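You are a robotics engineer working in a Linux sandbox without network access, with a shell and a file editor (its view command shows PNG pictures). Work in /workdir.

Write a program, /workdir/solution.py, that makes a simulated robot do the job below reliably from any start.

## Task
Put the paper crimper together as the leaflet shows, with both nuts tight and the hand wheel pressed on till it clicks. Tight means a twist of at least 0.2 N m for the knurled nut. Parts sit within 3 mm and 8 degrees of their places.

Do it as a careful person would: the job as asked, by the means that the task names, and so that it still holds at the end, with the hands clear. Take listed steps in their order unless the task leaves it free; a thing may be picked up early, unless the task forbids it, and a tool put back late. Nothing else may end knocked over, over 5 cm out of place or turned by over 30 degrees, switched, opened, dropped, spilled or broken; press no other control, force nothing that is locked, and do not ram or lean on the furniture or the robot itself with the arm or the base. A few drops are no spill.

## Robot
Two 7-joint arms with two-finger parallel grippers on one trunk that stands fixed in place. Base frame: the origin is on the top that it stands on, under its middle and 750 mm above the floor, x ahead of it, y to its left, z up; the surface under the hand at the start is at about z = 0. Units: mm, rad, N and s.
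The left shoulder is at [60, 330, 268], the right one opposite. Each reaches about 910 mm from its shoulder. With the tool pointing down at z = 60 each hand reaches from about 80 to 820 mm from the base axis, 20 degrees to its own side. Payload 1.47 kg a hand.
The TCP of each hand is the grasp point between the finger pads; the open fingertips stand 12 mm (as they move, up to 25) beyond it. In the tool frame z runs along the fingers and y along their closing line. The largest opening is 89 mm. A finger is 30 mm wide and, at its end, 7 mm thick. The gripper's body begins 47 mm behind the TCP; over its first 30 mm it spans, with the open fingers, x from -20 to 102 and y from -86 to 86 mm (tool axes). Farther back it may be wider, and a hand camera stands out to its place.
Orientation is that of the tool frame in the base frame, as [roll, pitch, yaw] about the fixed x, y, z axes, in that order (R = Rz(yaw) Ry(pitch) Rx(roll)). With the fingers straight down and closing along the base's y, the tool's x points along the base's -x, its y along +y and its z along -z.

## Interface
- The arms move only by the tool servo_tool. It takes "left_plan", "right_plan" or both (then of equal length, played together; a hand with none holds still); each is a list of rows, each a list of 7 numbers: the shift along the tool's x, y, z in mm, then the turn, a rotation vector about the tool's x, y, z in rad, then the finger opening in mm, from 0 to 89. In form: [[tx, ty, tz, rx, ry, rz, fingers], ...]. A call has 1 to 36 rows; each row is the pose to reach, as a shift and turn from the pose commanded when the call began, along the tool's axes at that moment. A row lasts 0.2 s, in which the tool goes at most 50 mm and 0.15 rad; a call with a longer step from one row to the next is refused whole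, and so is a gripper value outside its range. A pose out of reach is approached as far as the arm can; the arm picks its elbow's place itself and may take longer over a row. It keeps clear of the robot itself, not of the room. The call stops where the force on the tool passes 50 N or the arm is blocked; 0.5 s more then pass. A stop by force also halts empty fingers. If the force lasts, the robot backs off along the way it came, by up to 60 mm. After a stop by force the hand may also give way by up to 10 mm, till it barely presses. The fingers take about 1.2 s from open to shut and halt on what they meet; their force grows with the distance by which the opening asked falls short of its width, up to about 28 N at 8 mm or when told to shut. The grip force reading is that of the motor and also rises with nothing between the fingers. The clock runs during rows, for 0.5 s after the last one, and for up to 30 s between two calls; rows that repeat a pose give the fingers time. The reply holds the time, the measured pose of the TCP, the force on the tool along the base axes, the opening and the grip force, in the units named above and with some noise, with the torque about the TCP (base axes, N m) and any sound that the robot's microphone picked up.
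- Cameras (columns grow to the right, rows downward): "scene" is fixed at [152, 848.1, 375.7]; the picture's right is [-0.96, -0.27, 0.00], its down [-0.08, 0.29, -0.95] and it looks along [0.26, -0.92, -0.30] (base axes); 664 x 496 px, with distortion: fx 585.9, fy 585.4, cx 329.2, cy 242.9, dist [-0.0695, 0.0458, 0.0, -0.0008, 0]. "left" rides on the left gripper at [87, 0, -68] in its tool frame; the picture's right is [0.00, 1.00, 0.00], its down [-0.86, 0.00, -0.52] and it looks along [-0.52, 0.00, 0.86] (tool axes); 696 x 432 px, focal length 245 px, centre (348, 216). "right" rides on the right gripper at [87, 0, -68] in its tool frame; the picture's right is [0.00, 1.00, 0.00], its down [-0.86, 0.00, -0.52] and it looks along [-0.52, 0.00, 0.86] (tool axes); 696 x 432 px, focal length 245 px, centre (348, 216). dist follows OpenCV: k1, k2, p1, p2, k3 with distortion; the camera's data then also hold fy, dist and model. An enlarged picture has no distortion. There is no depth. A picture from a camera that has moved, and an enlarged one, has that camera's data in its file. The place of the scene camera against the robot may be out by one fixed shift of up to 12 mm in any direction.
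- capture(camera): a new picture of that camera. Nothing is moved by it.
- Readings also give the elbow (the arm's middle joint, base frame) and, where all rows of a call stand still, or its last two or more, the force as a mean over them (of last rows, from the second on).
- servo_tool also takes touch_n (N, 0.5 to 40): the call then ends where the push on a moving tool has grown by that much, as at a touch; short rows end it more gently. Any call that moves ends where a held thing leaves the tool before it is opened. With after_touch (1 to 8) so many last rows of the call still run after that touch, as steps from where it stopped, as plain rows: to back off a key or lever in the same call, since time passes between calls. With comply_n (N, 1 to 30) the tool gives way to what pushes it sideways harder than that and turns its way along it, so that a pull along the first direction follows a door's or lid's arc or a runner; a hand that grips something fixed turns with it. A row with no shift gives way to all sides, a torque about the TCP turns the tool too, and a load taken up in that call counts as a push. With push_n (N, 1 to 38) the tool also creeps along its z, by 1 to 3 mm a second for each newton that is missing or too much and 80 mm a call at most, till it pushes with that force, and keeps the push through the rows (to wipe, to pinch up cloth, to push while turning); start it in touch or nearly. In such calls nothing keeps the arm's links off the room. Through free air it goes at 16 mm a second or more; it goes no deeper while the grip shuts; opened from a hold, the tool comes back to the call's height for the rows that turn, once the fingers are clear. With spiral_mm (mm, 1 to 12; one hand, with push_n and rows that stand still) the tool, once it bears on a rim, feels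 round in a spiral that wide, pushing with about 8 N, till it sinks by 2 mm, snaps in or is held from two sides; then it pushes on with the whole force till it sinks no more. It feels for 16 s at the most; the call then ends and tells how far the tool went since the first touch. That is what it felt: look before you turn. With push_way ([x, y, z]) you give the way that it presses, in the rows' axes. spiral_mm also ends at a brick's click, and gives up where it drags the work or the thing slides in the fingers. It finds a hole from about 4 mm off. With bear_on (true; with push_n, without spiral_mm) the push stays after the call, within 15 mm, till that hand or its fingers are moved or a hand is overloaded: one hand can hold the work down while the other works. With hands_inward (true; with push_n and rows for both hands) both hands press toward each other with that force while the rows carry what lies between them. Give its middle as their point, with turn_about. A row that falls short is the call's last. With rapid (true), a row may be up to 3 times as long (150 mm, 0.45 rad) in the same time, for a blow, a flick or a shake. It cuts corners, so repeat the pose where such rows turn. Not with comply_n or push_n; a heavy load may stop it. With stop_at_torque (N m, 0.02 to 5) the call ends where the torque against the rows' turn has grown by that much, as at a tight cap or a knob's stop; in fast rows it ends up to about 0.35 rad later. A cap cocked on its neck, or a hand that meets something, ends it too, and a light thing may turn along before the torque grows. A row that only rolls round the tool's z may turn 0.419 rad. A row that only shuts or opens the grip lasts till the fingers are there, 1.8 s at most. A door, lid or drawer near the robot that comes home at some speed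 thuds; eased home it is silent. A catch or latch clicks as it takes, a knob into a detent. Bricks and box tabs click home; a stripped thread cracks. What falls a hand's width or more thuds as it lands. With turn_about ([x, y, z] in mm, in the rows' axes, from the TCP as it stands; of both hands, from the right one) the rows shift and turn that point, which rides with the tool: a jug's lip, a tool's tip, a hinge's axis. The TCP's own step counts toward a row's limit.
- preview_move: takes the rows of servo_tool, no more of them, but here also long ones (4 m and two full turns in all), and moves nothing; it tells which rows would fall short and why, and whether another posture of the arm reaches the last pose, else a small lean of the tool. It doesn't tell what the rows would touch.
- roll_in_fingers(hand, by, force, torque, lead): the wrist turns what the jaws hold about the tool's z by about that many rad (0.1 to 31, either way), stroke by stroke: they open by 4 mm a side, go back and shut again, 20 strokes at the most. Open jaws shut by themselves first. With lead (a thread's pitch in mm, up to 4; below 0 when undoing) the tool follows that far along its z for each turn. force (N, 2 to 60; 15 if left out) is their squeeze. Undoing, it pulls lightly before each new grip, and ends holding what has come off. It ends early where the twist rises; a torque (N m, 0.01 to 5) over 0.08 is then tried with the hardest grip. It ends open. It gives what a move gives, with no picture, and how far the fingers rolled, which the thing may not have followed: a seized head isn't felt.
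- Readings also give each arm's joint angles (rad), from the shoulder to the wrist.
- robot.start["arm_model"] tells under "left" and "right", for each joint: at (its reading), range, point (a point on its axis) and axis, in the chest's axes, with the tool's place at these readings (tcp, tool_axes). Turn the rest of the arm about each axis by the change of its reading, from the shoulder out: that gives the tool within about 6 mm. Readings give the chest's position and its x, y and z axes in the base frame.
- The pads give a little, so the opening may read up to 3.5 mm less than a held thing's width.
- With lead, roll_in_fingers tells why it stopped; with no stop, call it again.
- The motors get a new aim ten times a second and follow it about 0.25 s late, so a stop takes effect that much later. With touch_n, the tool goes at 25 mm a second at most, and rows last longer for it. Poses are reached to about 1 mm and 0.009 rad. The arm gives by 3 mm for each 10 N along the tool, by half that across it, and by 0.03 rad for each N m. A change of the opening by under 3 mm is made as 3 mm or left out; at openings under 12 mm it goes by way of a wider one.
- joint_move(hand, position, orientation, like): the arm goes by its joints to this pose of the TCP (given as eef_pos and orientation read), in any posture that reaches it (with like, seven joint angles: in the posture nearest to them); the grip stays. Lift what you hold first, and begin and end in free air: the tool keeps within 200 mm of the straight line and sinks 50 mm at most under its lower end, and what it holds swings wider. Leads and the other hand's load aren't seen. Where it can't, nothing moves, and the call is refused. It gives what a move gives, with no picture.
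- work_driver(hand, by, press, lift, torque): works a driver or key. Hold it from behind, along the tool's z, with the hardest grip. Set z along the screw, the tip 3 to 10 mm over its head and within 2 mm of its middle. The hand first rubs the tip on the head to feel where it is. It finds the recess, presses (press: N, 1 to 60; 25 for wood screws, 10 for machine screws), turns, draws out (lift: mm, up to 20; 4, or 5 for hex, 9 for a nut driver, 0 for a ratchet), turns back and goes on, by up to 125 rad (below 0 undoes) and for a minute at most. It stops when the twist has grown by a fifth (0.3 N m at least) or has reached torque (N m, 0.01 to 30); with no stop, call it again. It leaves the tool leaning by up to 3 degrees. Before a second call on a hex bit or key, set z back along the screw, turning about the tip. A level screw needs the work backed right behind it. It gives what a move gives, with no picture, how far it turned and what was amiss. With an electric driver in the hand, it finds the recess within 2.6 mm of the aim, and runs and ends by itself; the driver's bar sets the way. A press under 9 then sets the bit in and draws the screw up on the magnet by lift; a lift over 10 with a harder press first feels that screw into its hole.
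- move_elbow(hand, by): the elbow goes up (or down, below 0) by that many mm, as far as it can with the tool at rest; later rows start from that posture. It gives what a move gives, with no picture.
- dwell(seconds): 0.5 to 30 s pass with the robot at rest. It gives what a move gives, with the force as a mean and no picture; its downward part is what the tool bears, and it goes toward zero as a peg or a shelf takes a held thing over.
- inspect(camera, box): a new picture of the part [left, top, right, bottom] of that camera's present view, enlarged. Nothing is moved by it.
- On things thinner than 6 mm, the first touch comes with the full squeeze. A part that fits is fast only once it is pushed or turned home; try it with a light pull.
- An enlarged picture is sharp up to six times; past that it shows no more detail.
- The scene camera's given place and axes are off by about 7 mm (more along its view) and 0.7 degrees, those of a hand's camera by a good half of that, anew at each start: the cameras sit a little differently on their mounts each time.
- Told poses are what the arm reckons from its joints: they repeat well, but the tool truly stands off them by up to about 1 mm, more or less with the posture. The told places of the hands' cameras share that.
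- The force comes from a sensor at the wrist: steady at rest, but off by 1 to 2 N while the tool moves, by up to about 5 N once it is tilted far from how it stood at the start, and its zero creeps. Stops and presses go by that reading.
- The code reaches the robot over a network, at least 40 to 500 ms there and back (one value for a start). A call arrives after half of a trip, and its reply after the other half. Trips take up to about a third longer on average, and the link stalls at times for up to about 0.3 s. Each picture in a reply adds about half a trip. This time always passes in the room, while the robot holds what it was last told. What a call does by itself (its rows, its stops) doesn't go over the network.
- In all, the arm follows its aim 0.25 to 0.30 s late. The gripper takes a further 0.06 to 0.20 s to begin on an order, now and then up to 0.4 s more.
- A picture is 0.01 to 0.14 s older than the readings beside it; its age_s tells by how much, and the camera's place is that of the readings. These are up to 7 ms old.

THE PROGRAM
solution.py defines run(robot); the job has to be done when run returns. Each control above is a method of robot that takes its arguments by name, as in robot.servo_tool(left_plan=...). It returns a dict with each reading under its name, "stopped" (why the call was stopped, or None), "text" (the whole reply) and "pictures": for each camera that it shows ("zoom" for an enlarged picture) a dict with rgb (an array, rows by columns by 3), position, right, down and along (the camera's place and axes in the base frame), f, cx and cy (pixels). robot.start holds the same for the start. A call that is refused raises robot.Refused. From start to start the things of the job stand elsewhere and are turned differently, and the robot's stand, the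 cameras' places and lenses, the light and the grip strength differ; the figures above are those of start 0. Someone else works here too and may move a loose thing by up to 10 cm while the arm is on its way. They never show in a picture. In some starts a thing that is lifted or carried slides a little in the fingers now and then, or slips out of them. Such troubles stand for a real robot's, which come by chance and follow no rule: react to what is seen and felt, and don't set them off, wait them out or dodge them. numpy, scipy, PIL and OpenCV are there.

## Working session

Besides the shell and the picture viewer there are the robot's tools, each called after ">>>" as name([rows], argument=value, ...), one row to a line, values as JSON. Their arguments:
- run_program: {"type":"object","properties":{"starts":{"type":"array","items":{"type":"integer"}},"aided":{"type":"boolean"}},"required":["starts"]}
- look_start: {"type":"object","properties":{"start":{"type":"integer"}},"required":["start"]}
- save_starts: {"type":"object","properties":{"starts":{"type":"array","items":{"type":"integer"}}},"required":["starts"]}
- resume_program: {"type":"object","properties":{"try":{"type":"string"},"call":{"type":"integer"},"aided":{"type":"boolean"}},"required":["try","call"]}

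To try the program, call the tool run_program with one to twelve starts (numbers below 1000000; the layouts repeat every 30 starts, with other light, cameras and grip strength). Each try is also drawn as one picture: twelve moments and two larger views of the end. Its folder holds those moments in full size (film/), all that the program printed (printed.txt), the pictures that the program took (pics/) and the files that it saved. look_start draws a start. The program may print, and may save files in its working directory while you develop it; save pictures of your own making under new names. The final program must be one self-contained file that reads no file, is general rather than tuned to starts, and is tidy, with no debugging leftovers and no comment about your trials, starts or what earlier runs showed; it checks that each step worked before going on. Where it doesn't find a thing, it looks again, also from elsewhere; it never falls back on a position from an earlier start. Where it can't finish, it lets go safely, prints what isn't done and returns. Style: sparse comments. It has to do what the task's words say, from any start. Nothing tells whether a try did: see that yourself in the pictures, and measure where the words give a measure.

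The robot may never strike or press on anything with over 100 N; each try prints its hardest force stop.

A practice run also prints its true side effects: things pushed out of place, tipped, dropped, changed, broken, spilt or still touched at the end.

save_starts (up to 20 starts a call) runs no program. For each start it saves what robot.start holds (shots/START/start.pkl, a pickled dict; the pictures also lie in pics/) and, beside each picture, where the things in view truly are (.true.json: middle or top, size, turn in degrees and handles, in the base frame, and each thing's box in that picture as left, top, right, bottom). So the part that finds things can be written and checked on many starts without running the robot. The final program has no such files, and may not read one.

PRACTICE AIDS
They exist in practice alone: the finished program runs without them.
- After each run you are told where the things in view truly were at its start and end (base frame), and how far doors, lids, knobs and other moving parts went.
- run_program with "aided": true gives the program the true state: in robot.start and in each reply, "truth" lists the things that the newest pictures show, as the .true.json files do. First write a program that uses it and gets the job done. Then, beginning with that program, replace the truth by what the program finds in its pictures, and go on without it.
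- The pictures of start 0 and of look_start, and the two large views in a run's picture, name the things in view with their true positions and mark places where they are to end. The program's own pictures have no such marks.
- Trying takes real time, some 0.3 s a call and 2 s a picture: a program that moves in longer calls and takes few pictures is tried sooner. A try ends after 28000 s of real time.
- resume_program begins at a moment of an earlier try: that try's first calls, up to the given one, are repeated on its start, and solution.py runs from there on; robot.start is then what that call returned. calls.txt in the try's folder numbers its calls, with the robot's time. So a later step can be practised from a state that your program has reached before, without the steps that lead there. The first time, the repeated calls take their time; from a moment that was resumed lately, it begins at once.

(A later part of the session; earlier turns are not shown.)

```bash
cd /workdir && cat src/g_job.py
```

```text
# ---------------------------------------------------------------- the job

SURVEY = [([240, 620, 400], [270, 430, 0]), ([430, 370, 400], [300, 330, 0]),
          ([210, 200, 400], [270, 230, 0]), ([420, 110, 400], [300, 130, 0])]
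ON_FLOOR = [3, 3, 1, 0.005, 0.005, 0.03]
AT_REST = [1.5, 1.5, 0.3, 0.004, 0.004, 0.02]
IN_FINGERS = [2, 1, 2, 0.02, 0.03, 0.02]
ON_SEAT = [1.5, 0.5, 2, 0.02, 0.03, 0.02]
OFFSETS = 1.25 * np.array(list(itertools.product(range(-3, 4), repeat=2)))
SLIDES = [(0, 0), (4, 0), (-4, 0), (0, 4), (0, -3), (-3, 7), (3, 7)]
GOOD_FIT, POOR_FIT = 0.4, 0.3
ATTEMPTS = 16
AXLE_HEIGHT, NUT_ON_STUD, NUT_HOME = 47.7, 138.5, 130.0
PITCH, STROKE, TIGHT, WELL_TIGHT = 1.25, 2.65, 0.23, 0.29


class Seat:
    """A part's place in the frame's axes. Coming in against way, it can first touch at lead from there.
    Farther in, it can be shifted by play to either side."""

    def __init__(self, place, lead, R=np.eye(3), way=Z, play=(1.25, 1.25)):
        self.T, self.lead, self.way, self.play = pose(place, R), lead, way, np.array(play)
        self.sides = np.array([np.cross(Y, way), Y])


def in_slots(z):
    return [Seat([u * SLOT_X, 0, z], POST_TOP + 13 - z) for u in ENDS]


def roller_seat(z, end):
    return Seat([0, 0, z], POST_TOP + 8 - z, np.c_[end * Y, Z, end * X], play=(3.75, 0))


def wheel_seat(end):
    return Seat([end * 80.8, 0, AXLE_HEIGHT], 18, np.c_[end * Y, Z, end * X], end * X)


def on_studs():
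    return [Seat([u * SLOT_X, u * POST_Y, NUT_ON_STUD], STUD_TOP + 9.5 - NUT_ON_STUD) for u in ENDS]


def upward(T):
    """The steepest way up between the fingers."""
    return unit(Z - T[:3, 1] * T[2, 1])


def eyes_around(point, angles, radii, height=310):
    return [np.r_[point[:2], height] + rot(Z * a) @ X * r for a in angles for r in radii]


class Job:
    def __init__(self, robot):
        self.arms = [Arm(robot, "left"), Arm(robot, "right")]
        self.frame, self.table, self.entered = None, None, None
        self.built, self.doubted, self.loose = [], [], {}
        self.stale, self.clicked = True, False

    # what is where

    def parts(self, F):
        return [(kind.shape, F @ seat.T) for kind, seat in self.built]

    def standing(self):
        return [(FRAME, self.frame)] + self.parts(self.frame)

    def ground(self):
        return np.maximum(self.table.ground, np.minimum(relief(FRAME, self.frame), BASE_TOP))

    def room(self, without=None, ahead=(), berth=12):
        hull = self.table.heights()
        if without:
            hull = np.where(cv2.dilate(relief(*without), disc(4)) > 0, self.table.ground, hull)
        known = np.max([self.table.ground] + [relief(*thing) for thing in (*self.standing(), *ahead)], 0)
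        return Room(hull, known, berth)

    def goals(self, kind, seats):
        return [Goal(self.frame @ seat.T @ spin, 0.0, kind.drop, seat) for seat in seats for spin in kind.spins]

    def use(self, arm):
        for other in self.arms:
            if other is not arm:
                other.park()
        return arm

    def arm_near(self, point):
        return self.use(self.arms[int(point[1] < 0)])

    def survey(self):
        """Looks over the whole table with both hands. The first time, it also calibrates their cameras on the frame."""
        views = []
        for arm in self.arms:
            self.use(arm).grip(89)
            wide = [arm.capture() for eye, target in SURVEY if arm.face([arm.outward * eye], arm.outward * target)]
            new = arm.tint is None
            if new:
                arm.tint = np.median([view.hues()[:330:4, ::4].reshape(-1, 3) for view in wide], (0, 1))
            views += wide
            F, close = self.spot_frame(views), []
            for angle in FULL * (np.arange(4) + 0.5) / 4 * arm.outward[1]:
                if arm.face(eyes_around(F[:3, 3], angle + np.array([-0.4, 0, 0.4]), (80, 130)), F[:3, 3] + 60 * Z):
                    views.append(arm.capture())
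                    close.append(arm.look(apply(F, FRAME.corners), 12))
            F, score = self.fit_frame(calibrate(arm, close, F) if new else F, close, COARSE + FINE)
            if score < POOR_FIT:
                arm.tint = None if new else arm.tint
                raise Failed("the frame was not found")
            self.frame = F
        self.table = Table(views)
        self.table.take(FRAME, self.frame)
        overhead = self.table.overhead()
        for arm in self.arms:
            arm.overhead = overhead
        self.loose, self.stale = {kind: self.spots(kind, views) for kind in KINDS}, False

    def fit_frame(self, F, views, reaches, load=(), slack=0.35):
        return fit(FRAME, F, views, reaches, [*self.parts(F), *load], (level(F), np.eye(3), ON_FLOOR), slack)

    def spot_frame(self, views):
        """Where the frame roughly stands: where it was last, or else about where its colour shows."""
        guesses = [pose(np.r_[place, 0], rot(Z * yaw)) for place, yaw in spots(BASE, views)[:1]]
        if self.frame is None and not guesses:
            raise Failed("the frame was not found")
        if self.frame is None:
            return guesses[0]
        F, score = self.fit_frame(self.frame, views, COARSE[2:7], slack=1)
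        if score > GOOD_FIT + 0.1 or not guesses:
            return F
        guess = min((guesses[0] @ turn(Z * a) for a in (0, np.pi)), key=lambda G: apart(G, self.frame)[1])
        starts = [guess @ pose(shift, rot(Z * a)) for shift in [0 * X, *ring(6) * 16] for a in (-0.17, 0, 0.17)]
        fits = [self.fit_frame(start, views, (12, 12, *COARSE[:7]), slack=1) for start in starts]
        return max((F, score), *fits, key=lambda t: t[1])[0]

    def spots(self, kind, views):
        things = self.standing()[0 if kind is PLATE else 1:]
        return spots(kind, views, cv2.dilate(sum((relief(*thing) for thing in things), np.zeros(GRID)), disc(4)))

    def examine(self, kind, place, yaw):
        """Looks at a place from three sides. Gives the pose of the part there, or None, and the wide pictures."""
        arm, heights = self.arm_near(place), self.room().heights
        target = np.r_[place, self.ground()[cells(place)] + 13]
        outward = np.arctan2(*(place - arm.shoulder[:2])[::-1])
        wide, close = [], []
        for angle in outward + np.array([-2.1, 0, 2.1]):
            eyes = eyes_around(target, angle + np.linspace(-0.8, 0.8, 5), (100, 170))
            rays = np.linspace(target, eyes, 60)[6:]
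            hidden = (heights[cells(rays)] > rays[..., 2]).sum(0)
            if arm.face([eye for eye, n in zip(eyes, hidden) if n <= hidden.min()], target) or arm.face(eyes, target):
                wide.append(arm.capture())
                close.append(arm.look(target + np.vstack([np.eye(3), -np.eye(3)]) * kind.shape.radius, 12))
                self.table.carve(wide[-1])
        if len(close) < 2:
            return None, wide
        T, score = locate(kind, close, place, yaw, self.ground(), self.standing())
        for spot in self.loose[IDLER][:1] if kind is DRIVE else ():
            neighbour, agreement = locate(IDLER, wide, *spot, self.ground())
            if agreement > GOOD_FIT:
                self.table.take(TOP_ROLLER, neighbour)
                self.table.put(TOP_ROLLER, neighbour)
        return (T if score > GOOD_FIT else None), wide

    def find(self, kind):
        """Yields the poses of loose parts of a kind. Where one is gone, it looks round about, then everywhere."""
        for again in range(2):
            if again:
                self.survey()
            listed = self.loose[kind][:8 if again else 2]
            queue, known = listed[:], [place for place, _ in listed]
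            while queue:
                place, yaw = spot = queue.pop(0)
                T, wide = self.examine(kind, place, yaw)
                if T is not None:
                    yield T
                elif wide and any(spot is other for other in listed[:2]):
                    self.forget(place)
                    nearby = [s for s in self.spots(kind, wide) if np.linalg.norm(s[0] - place) < 160]
                    queue = [s for s in nearby if np.linalg.norm(known - s[0], axis=1).min() > 8][:1] + queue

    def forget(self, place, radius=20):
        for kind, found in self.loose.items():
            self.loose[kind] = [spot for spot in found if np.linalg.norm(spot[0] - place) > radius]

    def note_loose(self, kind, T):
        self.table.put(kind.shape, T)
        length = T[:3, np.ptp(kind.shape.corners, axis=0).argmax()]
        self.loose[kind].insert(0, (apply(T, kind.shape.middle)[:2], np.arctan2(length[1], length[0])))

    def see_frame(self, arm):
        """Fits the frame anew as this hand sees it from where it is, if it sees enough of it."""
        load = [(arm.kind.shape, arm.T @ arm.held)] if arm.kind else []
        view = arm.look(apply(self.frame, FRAME.corners))
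        edges = view.match(FRAME, self.frame, 1, self.parts(self.frame) + load)
        if not edges or len(edges[0]) < 50:
            return
        F, score = self.fit_frame(self.frame, [view], CLOSE, load)
        if score < 0.6:
            wider, again = self.fit_frame(self.frame, [view], COARSE + FINE, load)
            F, score = (wider, again) if again > score + 0.03 else (F, score)
        if score < POOR_FIT:
            raise Lost("the frame is not where it was")
        self.frame = F

    def see_load(self, arm):
        """Fits the part in the fingers anew. It may have slid, but the picture must clearly bear that out."""
        shape, T, axes, others = arm.kind.shape, arm.T @ arm.held, arm.T[:3, :3], self.standing()
        view, fits = arm.look(apply(T, shape.corners), 8), []
        for (x, z), angle in itertools.product(SLIDES, (0, -0.15, 0.15)):
            start = nudged(T, np.r_[axes @ [x, 0, z], axes[:, 1] * angle])
            found, score = fit(shape, start, [view], CLOSE, others, (start, axes, IN_FINGERS))
            fits.append((support(shape, found, view, others) * (1 - np.dot(apart(found, T), [0.025, 1.5])), score, found))
        _, score, found = max(fits, key=lambda t: t[0])
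        if score < POOR_FIT:
            raise Failed(f"the {arm.kind.name} sits badly in the fingers")
        arm.held = arm.likeliest_hold(inv(view.tool) @ found)

    def see_stub(self, arm, seat):
        """Centres the wheel's seat on the stub, which has some play in the slots."""
        D = next(self.frame @ s.T for kind, s in self.built if kind is DRIVE)
        others = [(WHEEL, arm.T @ arm.held)] + [thing for thing in self.standing() if thing[0] is not DRIVE_ROLLER]
        D, score = fit(DRIVE_ROLLER, D, [arm.look(apply(D, [0, 0, 72]), 22)], NEAR[2:] + FINE[2:], others,
                       (D, self.frame[:3, :3], [1, 1, 0.3, 0.01, 0.003, 0.01]))
        tip = apply(inv(self.frame) @ D, [0, 0, 82])
        if score > POOR_FIT:
            seat.T[1:3, 3] = np.clip(tip[1:], [-1.5, AXLE_HEIGHT - 1], [1.5, AXLE_HEIGHT + 1])

    def fit_seated(self, kind, seat, views):
        """The pose of a part on or near its seat, or None."""
        T, axes, others = self.frame @ seat.T, self.frame[:3, :3], self.standing()
        starts = [T, shifted(T, axes @ seat.way * 7)]
        if kind.shape.radius > 50:
            starts += [nudged(T, np.r_[axes @ [u * 2.5, 0, 3.5], axes @ Y * -u * 0.07]) for u in ENDS]
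        if kind is HAND_WHEEL:
            starts = [start @ turn(Z * a) for start in starts for a in np.arange(4) * FULL / 48]
        fits = [fit(kind.shape, start, views, CLOSE, others, (start, axes, ON_SEAT)) for start in starts]
        found, score = max(fits, key=lambda t: t[1] - 0.01 * apart(T, t[0])[0])
        return found if score > POOR_FIT and overlap(kind, found, views, others) > 0.15 else None

    def see_seated(self, kind, seat):
        """Looks at a seat from two or more of the sides that show most of it. Gives the part's pose, or None."""
        def in_sight(eye):
            points, facing, _ = kind.shape.edges(apply(inv(T), eye))
            return np.mean(cover(self.standing(), apply(T, points[facing]), eye) == 0)

        T, views = self.frame @ seat.T, []
        arm = self.use(min(self.arms, key=lambda arm: arm.parked))
        eyes = sorted(eyes_around(T[:3, 3], np.arange(12) * FULL / 12, [170], 290), key=in_sight)
        while eyes:
            eye, before = eyes.pop(), self.frame
            if not arm.face([eye], T[:3, 3]):
                continue
            eyes = [other for other in eyes if np.linalg.norm(other - eye) > 100]
            self.see_frame(arm)
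            for view in views:
                view.carry(self.frame @ inv(before))
            views.append(arm.look(apply(self.frame @ seat.T, kind.shape.corners), 12))
            if len(views) > 1 or not eyes:
                found = self.fit_seated(kind, seat, views[-2:])
                if found is not None:
                    return found
        return None

    def askew(self, kind, seat, T):
        T = inv(self.frame) @ T
        shift, tilt = T[:3, 3] - seat.T[:3, 3], np.linalg.norm(T[:3, 2] - seat.T[:3, 2])
        if kind.shape.radius > 50:
            return abs(shift[0]) > 1.9 or np.linalg.norm(shift) > 2.9 or tilt > 0.04
        return not self.clicked if kind is HAND_WHEEL else np.linalg.norm(shift) > 4

    # moving a part

    def plan(self, kind, T, seats, shifts=0, berth=12):
        """A grasp that takes the part to a seat, else one that first lays it down more handily, else a drag."""
        room, goals = self.room((kind.shape, T), berth=berth), self.goals(kind, seats)
        direct = room.search(self.arms, kind, T, goals)
        if direct and direct.cost < 5.5:
            return direct
        places = room.clearings(self.table.ground, T[:2, 3])
        options = [(direct.cost, direct)] if direct else []
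        for rank, rest in enumerate(kind.rests[:3]):
            rests = resting_goals(kind, kind.ups([rest]), places)
            for _ in range(3):
                plan = room.search(self.arms, kind, T, rests)
                onward = plan and room.search(self.arms, kind, kind.tidied(plan.goal.T), goals)
                if plan:
                    cost = max(plan.cost, onward.cost) + 1 if onward else plan.cost + (5 + 1.5 * rank) * (1 + shifts)
                    options.append((cost + 3 * kind.smooth, plan))
                if not plan or rank > 1 or onward and onward.cost < 4.5:
                    break
                rests = [goal for goal in rests if not alike(goal.T, plan.goal.T, 40, 0.9)]
        if options:
            return min(options, key=lambda option: option[0])[1]
        plan = room.search(self.arms, kind, T, resting_goals(kind, [T[2, :3]], places), partial(grasps, rough=True))
        plan = plan or room.search(self.arms, kind, T, room.ways_out(kind, T), touches)
        return self.plan(kind, T, seats, shifts, berth - 5) if plan is None and berth > 5 else plan

    def approach(self, kind, T, plan):
        """Brings the fingers over the part at T. Gives its pose as the hand sees it from there."""
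< truncated lines 299-317 >
... arm.T)[2] > 4:
            raise Failed("something is in the fingers' way")
        arm.move(shifted(arm.aim, -Z * np.clip(0.3 * (6 - arm.force[2]), 0, 2)), step=1)
        arm.move(shifted(arm.aim, between(T, plan.goal.T)[:3]), step=3, touch_n=15)
        arm.move(shifted(arm.aim, Z * 30), step=10)
        self.table.take(kind.shape, T)
        self.forget(T[:2, 3])
        self.note_loose(kind, plan.goal.T)

    def pick(self, kind, T, plan, out=Z):
        """Takes the part at T and draws it clear along out."""
        found = self.approach(kind, T, plan)
        arm, P = plan.arm, found @ plan.tool
        way = upward(P)
        if not arm.move(shifted(P, way * 8), P, step=(5, 2.5), touch_n=6) and between(P, arm.aim)[2] > 2.5:
            raise Failed("something is in the fingers' way")
        arm.reach(shifted(P, way * max(0.0, 0.4 * (arm.force[2] - 3))), 3)
        arm.grip(0)
        if not (12 if plan.rough else plan.width - 4) < arm.opening < plan.width + 3:
            arm.grip(plan.width + plan.gap)
            raise Failed("the fingers did not close on it")
        arm.spurned.pop()
        arm.kind, arm.held, arm.origin = kind, inv(arm.T) @ found, found
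        arm.width = round(arm.opening + 0.5) if plan.rough else plan.width
        arm.held[1, 3] = inv(plan.tool)[1, 3]
        arm.taken = arm.held
        self.table.take(kind.shape, T)
        self.forget(T[:2, 3], kind.shape.radius * 0.9)
        clear = shifted(arm.aim, out * 20)
        arm.move(clear, arm.raised(clear), step=(7, 30))

    def release(self, arm):
        arm.grip(arm.width + GAPS[1] + 1)
        clear = shifted(arm.aim, upward(arm.aim) * 30)
        arm.move(clear, arm.raised(clear), step=(12, 35))
        arm.grip(70)

    def set_down(self, arm, goals, blind=False):
        kind, room = arm.kind, self.room()
        arm.travel(room.best_goal(arm, goals)[0].T @ inv(arm.held))
        if not blind:
            self.see_load(arm)
        goal, lift = room.best_goal(arm, goals)
        P = shifted(goal.T, Z * max(lift, 0.5)) @ inv(arm.held)
        arm.reach(shifted(P, Z * 45))
        if not arm.move(shifted(P, Z * 12), P, step=(5, 2), touch_n=5):
            if between(P, arm.T)[2] > 16:
                self.table.put(WHEEL, goal.T)
                arm.spurned.append(P)
                raise Failed("something lies where it was to go")
            arm.move(shifted(P, Z * max(0.5, between(P, arm.T)[2] - 2)), step=3)
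        self.release(arm)
        self.note_loose(kind, goal.T)

    def line_up(self, arm, seats):
        """Brings the held part high over a seat. Gives the seat, the part's turn on it and how far it will drop."""
        goal, _ = self.room().best_goal(arm, self.goals(arm.kind, seats))
        seat = self.entered = goal.seat
        for _ in range(3):
            arm.travel(self.before(arm, seat, inv(self.frame @ seat.T) @ goal.T, seat.lead + 6))
            self.see_load(arm)
            self.see_frame(arm)
            goal, lift = self.room().best_goal(arm, self.goals(arm.kind, [seat]))
            spin = inv(self.frame @ seat.T) @ goal.T
            if alike(arm.T, arm.raised(self.before(arm, seat, spin, seat.lead + 6)), 40, 0.4):
                break
        return seat, spin, max(lift, 0.7)

    def before(self, arm, seat, spin, distance, offset=(0, 0)):
        """The tool's pose that has the held part that far before its seat."""
        return self.frame @ shifted(seat.T, seat.way * distance + offset @ seat.sides) @ spin @ inv(arm.held)

    def offsets(self, arm, seat):
        """Sideways shifts to try, likeliest first: a picture tells least along its line of sight."""
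        sight = seat.sides @ self.frame[:3, :3].T @ arm.T[:3, :3] @ arm.sight()
        doubt = np.linalg.inv(np.eye(2) + 3 * np.outer(sight, sight))
        return sorted(OFFSETS, key=lambda offset: offset @ doubt @ offset)[:21]

    def insert(self, arm, seats):
        """Brings the held part before a seat, lines it up by sight, and feels it in."""
        def at(distance, offset=(0, 0)):
            return self.before(arm, seat, spin, distance, offset)

        seat, spin, gap = self.line_up(arm, seats)
        arm.reach(shifted(at(seat.lead + 6), Z * 40), 8, touch_n=9)
        if arm.kind is HAND_WHEEL:
            self.see_frame(arm)
            self.see_stub(arm, seat)
        arm.reach(at(seat.lead + 6), 5, touch_n=7)
        try:
            if arm.kind is HAND_WHEEL:
                arm.heard = ""
                self.press(arm, at, self.feel_in(arm, seat, at, 5))
            else:
                self.feel_in(arm, seat, at, gap)
        except Failed:
            if arm.kind:
                arm.move(at(seat.lead + 8), step=5)
            raise
        self.release(arm)

    def feel_in(self, arm, seat, at, gap):
        """Goes in up to gap before the seat, shifting sideways where the part touches. Gives the shift that worked."""
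        shifts = self.offsets(arm, seat)
        queue, start, inside = [shifts[0]] + shifts, seat.lead + 4, False
            if n < 2:
                self.see_load(arm)
                if arm.kind is not HAND_WHEEL:
                    self.see_frame(arm)
            offset = queue.pop(0)
            arm.move(at(start, offset), step=4)
            marks = np.maximum([start - 12, min(start - 12, gap + 9), gap], gap)
            went = arm.move(*(at(d, offset) for d in marks), step=(1.6, 5, 2), touch_n=7)
            left = between(at(0), arm.T)[:3] @ self.frame[:3, :3] @ seat.way
            if left < gap + 2:
                if not went:
                    arm.move(at(max(left, gap) + 0.5, offset), step=2)
                return offset
            if left < seat.lead - 6 and not inside:
                queue, inside = [offset + shift for shift in shifts if (np.abs(shift) <= seat.play).all()], True
            if not queue:
                raise Lost("it does not go in")
            start = min(left + 5, seat.lead + 4)
            arm.move(at(start, offset), step=4)

    def press(self, arm, at, offset):
        """Pushes the wheel on until it clicks, bearing down a little so that the frame keeps its footing.
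        Should the frame slide first, it holds better against a brisk push."""
        sink, weight = 0.0, np.clip(arm.force[2], -2, 1)
        for distance in [*np.arange(-1.5, -13.6, -1.5), -19, -25]:
            brisk = distance < -15
            if brisk:
                arm.move(at(distance + 20, offset), step=5)
            arm.move(shifted(at(distance, offset), -Z * sink), step=22 if brisk else 2)
            push = np.linalg.norm(arm.force[:2])
            self.clicked = "snap" in arm.heard or "click" in arm.heard
            if self.clicked:
                return arm.move(at(distance + push / 4, offset), step=2)
            if push > 32:
                break
            sink += np.clip(0.25 * push + weight - arm.force[2], -4, 4) / 8
        raise Lost("it did not click")

    def over_nut(self, seat):
        """Brings the open fingers down round the nut on a stud."""
        def over(z, yaw):
            return pose(apply(self.frame, [*seat.T[:2, 3], z]) + Z * (fingertip(26) - 2), rot(Z * yaw) @ DOWN)

        def ease(option):
            posture = option[0].posture(over(NUT_ON_STUD, option[1]))
            return posture.strain + 0.3 * abs(posture.joints[6]) + 0.3 * option[0].parked

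        arm, yaw = min(itertools.product(self.arms, np.arange(16) * FULL / 16), key=ease)
        self.use(arm).travel(over(NUT_ON_STUD, yaw))
        arm.grip(38)
        arm.reach(over(NUT_ON_STUD + 35, yaw))
        self.see_frame(arm)
        arm.reach(over(seat.T[2, 3], yaw), 5, touch_n=7)
        return arm

    def take_nut(self, arm):
        """Takes a fresh grip on the nut with the wrist wound back. Gives the torque's reading at rest."""
        arm.grip(36)
        arm.spin(-STROKE - arm.joints[6])
        arm.lift_elbow()
        rest = arm.torque[2]
        arm.grip(0)
        if abs(arm.opening - 26.4) > 3:
            arm.grip(38)
            self.entered = None
            raise Lost("it is not on its stud")
        return rest

    def tighten(self, seat):
        """Runs a nut down in long strokes until it binds, then turns it on in small steps, reading the twist."""
        arm, loose, twist = self.over_nut(seat), seat.T[2, 3] > NUT_HOME, 0.0
        for stroke in range(16):
            rest = self.take_nut(arm)
            if loose:
                if stroke == 0:
                    arm.move(shifted(arm.aim, -Z), step=1)
                loose = arm.spin(STROKE - arm.joints[6], PITCH, stop_at_torque=0.15)
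                continue
            for _ in range(20):
                arm.spin(0.06)
                twist = max(twist, arm.torque[2] - rest)
                if twist > WELL_TIGHT:
                    break
            if twist > TIGHT:
                seat.T[2, 3] = NUT_HOME
                break
            loose = twist < 0.1
        arm.width = 30
        self.release(arm)
        if twist < TIGHT:
            raise Failed("it did not come tight")

    def recover(self):
        """Lifts both hands clear and puts what they hold back, or else on a free place."""
        for arm in self.arms:
            arm.rise()
            if arm.kind:
                self.entered, origin = None, arm.origin
                with suppress(Failed):
                    self.see_load(arm)
                places = self.room().clearings(self.table.ground, arm.T[:2, 3])
                if apply(origin, arm.kind.shape.corners)[:, 2].min() < BASE_TOP + 3:
                    goals = [Goal(origin, -2.0, 6.0, None), *resting_goals(arm.kind, [origin[2, :3]], places)]
                else:
                    goals = resting_goals(arm.kind, arm.kind.ups(arm.kind.rests), places)
                self.set_down(arm, goals, blind=True)

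    def fetch(self, kind, seats):
        """Finds a part, lays it more handily as often as needed, and brings it to a seat."""
        for shifts in range(5):
            plans = ((T, self.plan(kind, T, seats, shifts)) for T in self.find(kind))
            T, plan = next((pair for pair in plans if pair[1]), (None, None))
            if plan is None:
                raise Hopeless(f"no {kind.name} lies where it can be taken")
            if not plan.width:
                self.drag(kind, T, plan)
                continue
            self.pick(kind, T, plan)
            if plan.goal.seat:
                return self.insert(plan.arm, seats)
            self.set_down(plan.arm, [plan.goal], plan.rough)
        raise Failed("it does not come to lie handily")

    def reseat(self, kind, seat, T):
        """Takes a part that sits askew out again and puts it in afresh. A nut is left to be turned again."""
        if kind is KNURLED_NUT:
            seat.T[2, 3] = max(NUT_HOME, (inv(self.frame) @ T)[2, 3])
        elif plan := self.room().search(self.arms, kind, kind.tidied(T), self.goals(kind, [seat])):
            self.pick(kind, kind.tidied(T), plan, self.frame[:3, :3] @ seat.way)
            self.insert(plan.arm, [seat])

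    def install(self, kind, seats):
        """Puts one part of a kind on one of the seats, which it takes from the list."""
        doubts = 0
        for attempt in range(ATTEMPTS):
            try:
                self.recover()
                if self.stale:
                    self.survey()
                if self.entered is None:
                    self.fetch(kind, seats)
                seat = self.entered
                if kind is KNURLED_NUT:
                    self.tighten(seat)
                T = self.see_seated(kind, seat)
                if T is None and not (self.clicked or kind is KNURLED_NUT):
                    self.entered = None
                    raise Lost("it is not seen on its seat")
                if T is not None and self.askew(kind, seat, T):
                    doubts += 1
                    if doubts < 4:
                        self.reseat(kind, seat, T)
                        continue
                    self.doubted.append(kind.name)
                self.entered = None
                self.built.append((kind, seat))
                return seats.remove(seat)
            except Failed as why:
                print(f"{kind.name}: {why}")
                self.stale |= isinstance(why, Lost) or attempt % 4 == 3
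        raise Hopeless(f"the {kind.name} could not be fitted")

    def retighten(self):
        """The first nut may have slackened as the second drew the plate down."""
        seat = next(seat for kind, seat in self.built if kind is KNURLED_NUT)
        for _ in range(2):
            try:
                self.recover()
                return self.tighten(seat)
            except Failed as why:
                print(f"nut: {why}")
        self.doubted.append(KNURLED_NUT.name)

    def stub_end(self):
        """The end of the frame where the wheel will be easier to put on."""
        ahead = [(BRIDGE, self.frame @ pose(Z * POST_TOP))] + [(NUT, self.frame @ seat.T) for seat in on_studs()]
        place = self.room().clearings(self.table.ground, [300, 200])[0][0]
        T = HAND_WHEEL.standing(np.eye(3), place)
        room = self.room(ahead=ahead)

        def cost(end):
            plan = room.search(self.arms, HAND_WHEEL, T, self.goals(HAND_WHEEL, [wheel_seat(end)]))
            return plan.cost if plan else 100 - end * self.frame[0, 0]
        return min(ENDS, key=cost)

    def prepare(self):
        for _ in range(3):
            try:
                for arm in self.arms:
                    arm.move(shifted(arm.aim, Z * max(5, 340 - arm.aim[2, 3])))
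                return self.survey()
            except Failed as why:
                print(f"frame: {why}")
        raise Hopeless("the frame was not found")

    def assemble(self, todo):
        self.prepare()
        end = self.stub_end()
        seats = {BEARING_BLOCK: in_slots(27), DRIVE: [roller_seat(AXLE_HEIGHT, end)], IDLER: [roller_seat(77, 1)],
                 PRESSURE_BLOCK: in_slots(97.5), PLATE: [Seat(Z * POST_TOP, STUD_TOP - POST_TOP)],
                 KNURLED_NUT: on_studs(), HAND_WHEEL: [wheel_seat(end)]}
        while todo:
            if todo[0] is HAND_WHEEL:
                self.retighten()
            self.install(todo[0], seats[todo[0]])
            todo.pop(0)

    def finish(self):
        for action in [self.recover] * 4 + [arm.park for arm in self.arms]:
            try:
                action()
            except Failed as why:
                print(why)


def run(robot):
    job = Job(robot)
    todo = [BEARING_BLOCK] * 2 + [DRIVE, IDLER] + [PRESSURE_BLOCK] * 2 + [PLATE] + [KNURLED_NUT] * 2 + [HAND_WHEEL]
    try:
        job.assemble(todo)
        print("The crimper is together." + "".join(f" The {name} may not sit right." for name in job.doubted))
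    except Hopeless as why:
        print(f"Stopped: {why}. Not fitted:", ", ".join(kind.name for kind in todo))
    job.finish()
```

```bash
cd /workdir && sed -n 295,322p src/g_job.py && dev/mk && cat dev/stats.py | head -60
```

```text
        return self.plan(kind, T, seats, shifts, berth - 5) if plan is None and berth > 5 else plan

    def approach(self, kind, T, plan):
        """Brings the fingers over the part at T. Gives its pose as the hand sees it from there."""
        arm, P = self.use(plan.arm), T @ plan.tool
        arm.travel(shifted(P, upward(P) * 50))
        arm.grip(max(plan.width, 20) + plan.gap)
        arm.reach(shifted(P, upward(P) * 50))
        views, others = [arm.look(apply(T, kind.shape.corners), 10)], self.standing()
        starts = [shifted(T, shift) for shift in [0 * X, *ring(6) * 2.5]]
        fits = [fit(kind.shape, start, views, CLOSE, others, (T, np.eye(3), AT_REST)) for start in starts]
        found, score = max(fits, key=lambda t: t[1] - 0.02 * apart(T, t[0])[0])
        arm.spurned.append(P)
        if score < POOR_FIT or apart(found, T)[0] > 5 or overlap(kind, found, views, others) < 0.15:
            raise Failed("it is no longer where it was")
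        return found

    def drag(self, kind, T, plan):
        """Draws a part out into the open under the shut fingertips."""
        arm, P = plan.arm, self.approach(kind, T, plan) @ plan.tool
        arm.grip(0)
        arm.move(shifted(P, Z * 8), shifted(P, Z * -5), step=(5, 1), touch_n=3)
        if between(P, arm.T)[2] > 4:
            raise Failed("something is in the fingers' way")
        arm.move(shifted(arm.aim, -Z * np.clip(0.3 * (6 - arm.force[2]), 0, 2)), step=1)
        arm.move(shifted(arm.aim, between(T, plan.goal.T)[:3]), step=3, touch_n=15)
        arm.move(shifted(arm.aim, Z * 30), step=10)
        self.table.take(kind.shape, T)
import glob,re,sys,collections
import numpy as np
np.set_printoptions(precision=2,suppress=True,linewidth=200)
S=collections.defaultdict(list); N=[]
for f in sorted(glob.glob(f'/workdir/runs/{sys.argv[1]}_*/log.txt')):
    L=open(f).read().split('\n'); P=[]; touches=collections.Counter(); cur=None
    for l in L:
        m=re.search(r'(SEATED|ASKEW) (.*) ov (\S+) (\S+) \[([^\]]*)\] tilt (\S+)',l)
        if m: S[m[2]].append([float(m[3]),float(m[4]),*map(float,m[5].split()),float(m[6])])
        m=re.search(r'press \[.*\] F \[.*\] (\S+) M',l)
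        if m: P.append(m[1])
        if "'heard': 'snap'" in l or 'click' in l: P.append('SNAP')
        m=re.search(r'frame (\S+) .* n (\d+)',l)
        if m and m[1][0]=='0': N.append((float(m[1]),int(m[2])))
        m=re.search(r'locate (\w+)',l)
        if m: cur=m[1][:3]
        if 'as was asked' in l: touches[cur]+=1
    print(f.split('/')[-2][4:],' '.join(P),dict(touches),L[-2].split('real')[-1])
for k,v in S.items():
    v=np.array(v); print(k,len(v),'min',v.min(0),'max',v.max(0))
N=np.array(N); print('frame score pct',np.percentile(N[:,0],[0,1,5,50]),'n',np.percentile(N[:,1],[0,1,5,50]))
```

```bash
cd /workdir && cat src/f_plan.py src/e_table.py
```

```text
# ---------------------------------------------------------------- choosing grasps

Grasp = namedtuple("Grasp", "R origins costs width rough")
Goal = namedtuple("Goal", "T cost drop seat")
Plan = namedtuple("Plan", "cost arm tool width gap rough goal")

GAPS = np.array([13.0, 7.0])
BODY = skin(BODY_BOXES, 11)
LEAST_UPRIGHT = 0.47
TALL = 130


@cache
def finger_points(width, gap):
    return np.vstack([skin(finger_boxes(width + gap), 5), skin(finger_boxes(width)[:2], 5)])


def rough_pinches(kind, T):
    """Pinches across whatever edges stand out. The part may swivel in them, so they only serve to shift it."""
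    for across in ring(24)[:12] @ T[:3, :3]:
        reach = kind.shape.p @ across
        points = kind.shape.p[(reach > reach.max() - 1.5) | (reach < reach.min() + 1.5)]
        middle = (reach.max() + reach.min()) / 2
        if np.ptp(reach) < 60:
            yield across, round(np.ptp(reach)) + 1.5, points + np.outer(middle - points @ across, across)


def grasps(kind, T, rough=False):
    """Each turn of the tool that can take the part, with the places for it, in the part's axes."""
    up, faces = T[2, :3], skin(kind.shape.boxes, 4)
    for across, width, points in rough_pinches(kind, T) if rough else kind.pinches:
        if abs(across @ up) > 0.55:
            continue
        tip, middle = fingertip(width), points.mean(0)
        shoulders = faces[np.abs((faces - middle) @ across) > width / 2 + 1] - middle
        offsets = np.array([[x, 0, tip - depth] for x in (-12, -9, -4.5, 0, 4.5, 9, 12) for depth in range(-7, 15, 2)])
        for side, lean in itertools.product(ENDS, np.radians(np.arange(-60, 61, 7.5))):
            along = rot(across * lean) @ unit(across * (across @ up) - up)
            R = np.c_[np.cross(side * across, along), side * across, along]
            x, _, z = np.moveaxis((points - middle) @ R + offsets[:, None], 2, 0)
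            covered = (np.abs(x) < 14) & (z < tip - 1.5)
            count = covered.sum(1) + 1e-9
            spread = sum((v * v * covered).sum(1) / count - ((v * covered).sum(1) / count) ** 2 for v in (x, z))
            x, y, z = np.moveaxis(shoulders @ R + offsets[:, None], 2, 0)
            struck = ((np.abs(x) < 17.5) & (np.abs(y) < width / 2 + 20) & (z < tip + 2)).any(1)
            rear = ((kind.shape.corners - middle) @ along).min() + offsets[:, 2]
            good = (count > (0.6 if rough else 0.25) * len(points)) & (spread > 2.3 ** 2) & ~struck & (rear > -42)
            costs = (0.8 * (1 - count / len(points)) + 5 / np.sqrt(spread + 1) - 0.5
                     + 0.003 * offsets[:, 0] ** 2 + 0.01 * np.abs(tip - 9 - offsets[:, 2]))
            if good.any() and along @ up < -LEAST_UPRIGHT:
                yield Grasp(R, middle - offsets[good] @ R.T, costs[good], width, rough)


def touches(kind, T):
    """Each turn of the tool whose shut fingers can bear on the part's top, as grasps of no width."""
    corners = apply(T, kind.shape.corners)
    top = corners[corners[:, 2] > corners[:, 2].max() - 1.5].mean(0)
    for yaw, lean in itertools.product(rz(np.arange(16) * FULL / 16), np.radians(np.arange(-45, 46, 15))):
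        R = yaw @ DOWN @ rot(Y * lean)
        origins = top + [0 * X, *ring(6) * 5] - R @ [-14.5 * np.sign(lean), 0, fingertip(0)]
        yield Grasp(T[:3, :3].T @ R, apply(inv(T), origins), np.r_[0, [0.5] * 6], 0, True)


class Room:
    """Judges poses of the hand against what stands on the table.
    hull: heights that err on the large side, so that their very rim may be touched at a cost. known: exact heights.
    Tall things may have thin tips and topple easily: they get a wider berth."""

    def __init__(self, hull, known, berth):
        self.heights = np.maximum(cv2.morphologyEx(hull, cv2.MORPH_OPEN, disc(2)), known)
        self.firm = np.maximum(cv2.erode(hull, disc(4)), known)
        tall = cv2.dilate(cv2.morphologyEx((hull > TALL).astype(np.float32), cv2.MORPH_OPEN, disc(8)), disc(berth))
        self.wider = {r: cv2.dilate(np.maximum(self.firm, tall * (TALL + 80)), disc(r)) for r in (8, 20, 50)}
        self.near = cv2.dilate(self.heights, disc(4))
        self.judged = {}

    def dips(self, R, origins, points, *maps):
        """For each map and origin, how far the points reach below the heights."""
        points = points @ R.T
        rough = points + origins.mean(0)
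        points = points[self.wider[50][cells(rough)] > rough[:, 2] - 30] + origins[:, None]
        where = cells(points)
        return [(heights[where] - points[..., 2]).max(1, initial=-30) for heights in maps]

    def strain(self, arm, T):
        posture = arm.posture(T)
        if posture.strain > MOST_STRAIN:
            return np.inf
        links = np.vstack([np.linspace(T[:3, 3] - 247 * T[:3, 2], posture.wrist, 3),
                           np.linspace(posture.wrist, posture.elbow, 8)])
        high = arm.posture(arm.raised(T)).strain
        if (self.wider[50][cells(links)] > links[:, 2] - 55).any() or high > MOST_STRAIN + 0.5:
            return np.inf
        across = max(0, -T[1, 3] * arm.outward[1] - 110) / 50
        level_sight = 1.5 * max(0, -T[2, 0] - 0.3)
        return max(posture.strain, high - 0.3) + across + level_sight + 4 * arm.spurns(T)

    def costs(self, arm, grasp, T, gap, drop=0.0):
        """What it costs to have the part at T with each place of the grasp, and how far above T it must stay."""
        R, origins = T[:3, :3] @ grasp.R, apply(T, grasp.origins)
        key = (arm.side, (R.round(3) + 0).tobytes(), (origins.round(1) + 0).tobytes(), grasp.width, gap, drop)
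        if key not in self.judged:
            self.judged[key] = np.full(len(origins), np.inf), np.zeros(len(origins))
            cost = self.strain(arm, pose(origins[grasp.costs.argmin()], R))
            if cost < np.inf:
                tips, *close = self.dips(R, origins, finger_points(grasp.width, gap), self.firm, self.heights, self.near)
                body, body_close = self.dips(R, origins, BODY, self.wider[8], self.wider[20])
                lift = np.maximum(np.maximum(tips + 1.5, body + 4), 0)
                cost += (0.2 * np.clip(close[0] + 1.5 - lift, 0, 8) + 0.12 * np.clip(close[1] + 4 - lift, 0, 6)
                         + 0.04 * np.clip(body_close + 10 - lift, 0, 10) + lift / (drop + 3)
                         + 0.5 * np.arccos(np.clip(-R[2, 2], -1, 1)) + abs(R[2, 1]))
                if origins[0, 0] < 280:
                    cost += arm.crowding(R, origins)
                self.judged[key] = np.where(lift > drop, np.inf, cost), lift
        return self.judged[key]

    def search(self, arms, kind, T, goals, holds=grasps):
        """The cheapest way to take the part at T to one of the goals, or None."""
        turns = np.array([goal.T[2, :3] for goal in goals]).reshape(-1, 3)
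        prices = np.array([goal.cost for goal in goals])
        leads = []
        for grasp, arm in itertools.product(holds(kind, T), arms):
            _, slant, upright = (turns @ grasp.R).T
            fitting = np.flatnonzero((upright < -LEAST_UPRIGHT) & (np.abs(slant) < 0.55))
            if len(fitting):
                picks = grasp.costs + [self.costs(arm, grasp, T, gap)[0] + 0.04 * (GAPS[0] - gap) for gap in GAPS]
                bounds = picks.min() + prices + 0.5 * np.arccos(np.clip(-upright, -1, 1)) + np.abs(slant)
                leads += [(bounds[i], arm, grasp, picks, goals[i]) for i in fitting if bounds[i] < np.inf]
        best = None
        for bound, arm, grasp, picks, goal in sorted(leads, key=lambda lead: lead[0])[:5000]:
            if best and bound > best.cost:
                break
            total = picks + self.costs(arm, grasp, goal.T, GAPS[1], goal.drop)[0] + goal.cost
            g, i = np.unravel_index(total.argmin(), total.shape)
            if total[g, i] < (best.cost if best else np.inf):
                tool = pose(grasp.origins[i], grasp.R)
                best = Plan(total[g, i], arm, tool, grasp.width, GAPS[g], grasp.rough, goal)
        return best

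    def best_goal(self, arm, goals):
        """The easiest goal for the part as the arm holds it, and how far above it the part must be let go."""
        tool = inv(arm.held)
        grasp, options = Grasp(tool[:3, :3], tool[None, :3, 3], np.zeros(1), arm.width, False), []
        for goal in goals:
            if (goal.T @ tool)[2, 2] < 0.07 - LEAST_UPRIGHT:
                cost, lift = self.costs(arm, grasp, goal.T, GAPS[1], goal.drop + 3)
                options.append((cost[0] + goal.cost + 0.3 * apart(arm.T, goal.T @ tool)[1], goal, lift[0]))
        cost, goal, lift = min(options, key=lambda option: option[0], default=(np.inf, None, 0))
        if cost == np.inf:
            raise Failed(f"the {arm.kind.name} can't be placed as it is held")
        return goal, lift

    def ways_out(self, kind, T):
        """Goals to which a part can slide from where it lies, and where it has more room."""
        corners, goals = apply(T, kind.shape.corners), []
        free = ndimage.distance_transform_edt((self.firm < corners[:, 2].min() + 3) & (TO_COLUMN > 85)) * CELL
        cramped = (np.maximum(70 - free, 0) + np.maximum(200 - PLACES[..., 0], 0)) / 20
        for way in [*ring(16) * 25, *ring(16) * 50]:
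            swept = corners + np.linspace(0 * X, way, 10)[:, None]
            gain = cramped[cells(T[:3, 3])] - cramped[cells(T[:3, 3] + way)]
            if gain > 0.3 and (self.firm[cells(swept)] < swept[..., 2] + 3).all():
                goals.append(Goal(shifted(T, way), 7 - gain, 0.0, None))
        return goals

    def clearings(self, ground, near):
        """Up to three free, flat places within easy reach, each with its cost."""
        flat = (self.heights <= ground) & (cv2.morphologyEx(ground, cv2.MORPH_GRADIENT, disc(2)) == 0)
        space = ndimage.distance_transform_edt(flat) * CELL
        free = ndimage.distance_transform_edt(self.heights <= ground) * CELL
        cost = (np.maximum(90 - free, 0) + 0.1 * np.linalg.norm(PLACES - near, axis=2)
                + 0.3 * np.abs(PLACES[..., 0] - 320) + 0.3 * np.maximum(np.abs(PLACES[..., 1]) - 300, 0))
        cost[(space < 30) | (PLACES[..., 0] < 220) | (PLACES[..., 0] > 450)] = np.inf
        places = []
        while len(places) < 3 and cost.min() < np.inf:
            i = np.unravel_index(cost.argmin(), GRID)
            places.append((np.r_[PLACES[i], ground[i]], cost[i] / 60))
            cost[np.linalg.norm(PLACES - PLACES[i], axis=2) < 70] = np.inf
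        return places


def resting_goals(kind, ups, places):
    """The ways to set a part down at the places with one of these directions of its own upward."""
    turns = {}
    for up, yaw in itertools.product(ups, rz(np.arange(24) * FULL / 24)):
        R = yaw @ align(up, Z)
        turns[(R.round(2) + 0).tobytes()] = R
    return [Goal(kind.standing(R, place), cost, 6.0, None) for R in turns.values() for place, cost in places]


# ---------------------------------------------------------------- the table

LEVELS = np.r_[np.arange(3, 60, 3), np.arange(60, 200, 8), 200, 230, 260]
BOARD_TOP = 9.0
PLACES = np.dstack(np.indices(GRID)) * CELL + CORNER
TO_COLUMN = np.hypot(PLACES[..., 0] - 60, np.abs(PLACES[..., 1]) - 330)
ROBOT_SIDE = (PLACES[..., 0] < 120) | (TO_COLUMN < 90)
IN_REACH = (np.abs(PLACES - [290, 0]) < [290, 600]).all(2) & (TO_COLUMN > 85) & (np.linalg.norm(PLACES, axis=2) > 70)


def cells(points):
    i = np.rint((np.asarray(points)[..., :2] - CORNER) / CELL).astype(int)
    return i[..., 0].clip(0, GRID[0] - 1), i[..., 1].clip(0, GRID[1] - 1)


def disc(radius):
    n = 2 * int(round(radius / CELL)) + 1
    return cv2.getStructuringElement(cv2.MORPH_ELLIPSE, (n, n))


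def relief(shape, T):
    """The height of a shape over the table's grid."""
    heights = np.zeros(GRID, np.float32)
    for solid in shape.solids:
        points = apply(T, solid)
        mask = np.zeros(GRID, np.uint8)
        hull = cv2.convexHull(np.rint((points[:, 1::-1] - CORNER[::-1]) / CELL * 8).astype(np.int32))
        heights = np.maximum(heights, cv2.fillConvexPoly(mask, hull, 1, shift=3) * np.float32(points[:, 2].max()))
    return heights


def votes(views, colour, z):
    """For each cell, the share of the views that show this colour there."""
    maps = np.array([view.from_above(z) for view in views])
    return ((maps == colour).sum(0) / ((maps != UNSEEN).sum(0) + 0.5)).astype(np.float32)


class Table:
    """What stands on the table: all the space that no picture has looked through to bare wood.
    What floats after the first pictures was only out of sight. Later pictures can only lower the tops."""

    def __init__(self, views):
        self.bare = np.zeros((len(LEVELS), *GRID), np.uint8)
        for view in views:
            self.carve(view)
        floating = np.logical_or.accumulate(~self.solid()[LEVELS > 40])
        self.bare[LEVELS > 40] |= floating.astype(np.uint8) * 2
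        self.ground = np.zeros(GRID, np.float32)
        wood, board = votes(views, TABLE, BOARD_TOP), votes(views, BOARD, BOARD_TOP)
        mask = cv2.morphologyEx(((board > wood) & (PLACES[..., 0] > 60)).astype(np.uint8), cv2.MORPH_OPEN, disc(8))
        for outline in cv2.findContours(cv2.morphologyEx(mask, cv2.MORPH_CLOSE, disc(10)), cv2.RETR_EXTERNAL,
                                        cv2.CHAIN_APPROX_NONE)[0]:
            if cv2.contourArea(outline) * CELL ** 2 > 15000:
                cv2.fillConvexPoly(self.ground, np.rint(cv2.boxPoints(cv2.minAreaRect(outline))).astype(np.int32), BOARD_TOP)

    def carve(self, view):
        for bare, z in zip(self.bare, LEVELS):
            if z < view.eye[2] - 30:
                classes = view.from_above(z)
                wood = ((classes == TABLE) | (classes == BOARD)).astype(np.uint8)
                bare += (cv2.morphologyEx(wood, cv2.MORPH_OPEN, disc(2)) if z > 45 else wood) & (bare < 2)

    def solid(self):
        return self.bare < np.where(LEVELS < 100, 2, 1)[:, None, None]

    def heights(self):
        heights = self.ground.copy()
        for solid, z, top in zip(self.solid(), LEVELS, np.r_[LEVELS[1:], 300]):
            heights[solid & (z > self.ground) & ~ROBOT_SIDE] = top
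        return heights

    def overhead(self):
        """How high a travelling hand has to be over each cell."""
        tall = cv2.morphologyEx(self.heights(), cv2.MORPH_OPEN, disc(8))
        return np.maximum(cv2.dilate(tall, disc(120)) + 40, TRAVEL_HEIGHT)

    def take(self, shape, T):
        self.bare[:, cv2.dilate(relief(shape, T), disc(4)) > 0] = 2

    def put(self, shape, T):
        self.bare[LEVELS[:, None, None] < relief(shape, T)] = 0


def spots(kind, views, skip=0):
    """Where things of the kind's colour and size lie, likeliest first, each with its turn."""
    shares = votes(views, kind.colour, 12 if kind is BASE else 22) * (skip == 0)
    half = np.array(kind.footprint) / 2
    n = int((np.hypot(*half) + 20) / CELL)
    x, y = np.mgrid[-n:n + 1, -n:n + 1] * CELL
    yaws, scores = np.arange(0, np.pi, np.pi / 30 if half[0] > half[1] else np.pi), []
    for yaw in yaws:
        beyond = np.maximum(np.abs(x * np.cos(yaw) + y * np.sin(yaw)) - half[0],
                            np.abs(y * np.cos(yaw) - x * np.sin(yaw)) - half[1])
        inside, rim = beyond < 0, (beyond > 2) & (beyond < 16)
        scores.append(cv2.filter2D(shares, -1, (inside / inside.sum() - rim / rim.sum()).astype(np.float32)))
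    score = np.max(scores, 0) * IN_REACH
    peaks = np.argwhere((score == cv2.dilate(score, np.ones((17, 17)))) & (score > 0.1))
    score[ROBOT_SIDE | (np.abs(PLACES) > [500, 480]).any(2)] /= 3
    return [(PLACES[i, j], yaws[np.argmax([s[i, j] for s in scores])])
            for i, j in sorted(peaks, key=lambda p: -score[p[0], p[1]])]


def overlap(kind, T, views, others):
    """How well the shape covers the part's colour: the share of it that has this colour, less what spills over."""
    inside, beside = [], []
    for view in views:
        v, u = 3 * np.argwhere((view.silhouette(kind.shape, T, 3) * (view.colours != UNSEEN))[::3, ::3]).T
        behind = view.eye + 800 * view.rays(np.c_[u, v])
        own, rest = cover([(kind.shape, T)], behind, view.eye), cover(others, behind, view.eye, 0.5)
        inside.append(view.colours[v, u][own > rest])
        beside.append(view.colours[v, u][own + rest == 0])
    inside, beside = np.concatenate(inside), np.concatenate(beside)
    if len(inside) < 20:
        return 0.0
    return (inside == kind.colour).mean() - (beside == kind.colour).sum() / len(inside)


def centred(kind, views, point):
    """The point where the lines of sight to a small part's colour meet."""
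    for _ in range(3):
        A, b = np.eye(3) * 0.05, point * 0.05
        for view in views:
            uv, q = view.project(point)
            pixels = np.argwhere(view.colours == kind.colour)[:, ::-1]
            pixels = pixels[np.linalg.norm(pixels - uv, axis=1) < (kind.shape.radius + 2) * view.f / q[2]]
            if len(pixels) > 100:
                ray = unit(view.rays(pixels).mean(0))
                across = np.eye(3) - np.outer(ray, ray)
                A, b = A + across, b + across @ view.eye
        point = np.linalg.solve(A, b)
    return point


def locate(kind, views, place, yaw, ground, others=()):
    """Tries every way that a part can lie at a place. Gives the best pose and how well it fits."""
    if kind.footprint[0] > kind.footprint[1]:
        turns, shifts = np.pi, [rot(Z * yaw) @ X * d for d in (-8, 0, 8)]
    else:
        turns, shifts = np.pi / 8, [0]
        place = centred(kind, views, np.r_[place, ground[cells(place)] + 12])[:2]
    foot = np.r_[place, ground[cells(place + 6 * ring(8)[:, :2])].mean()]
    starts = [kind.standing(rot(Z * (yaw + a)) @ align(up, Z), foot + shift) for up, span in kind.rests
              for a in np.arange(0, span - 0.01, turns) for shift in shifts]
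    rough = sorted((fit(kind.shape, T, views, COARSE[1:6], others, slack=0.8) for T in starts), key=lambda t: -t[1])
    close = [fit(kind.shape, T, views, NEAR[2:] + FINE[2:], others) for T, _ in rough[:6]]
    T, score = max(close, key=lambda t: t[1] + 0.5 * overlap(kind, t[0], views, others))
    T = kind.tidied(T)
    up = max(kind.ups(kind.rests), key=lambda up: T[2, :3] @ up)
    if T[2, :3] @ up > 0.988:
        flat = pose(T[:3, 3], align(T[:3, :3] @ up, Z) @ T[:3, :3])
        flat, again = fit(kind.shape, flat, views, FINE, others, (flat, np.eye(3), [5, 5, 5, 1e-4, 1e-4, 1]))
        if again > score - 0.04:
            sunk = foot[2] - apply(flat, kind.shape.corners)[:, 2].min()
            T, score = kind.tidied(shifted(flat, Z * sunk * (abs(sunk) < 2.5))), again
    return T, score * (overlap(kind, T, views, others) > 0.2)
```

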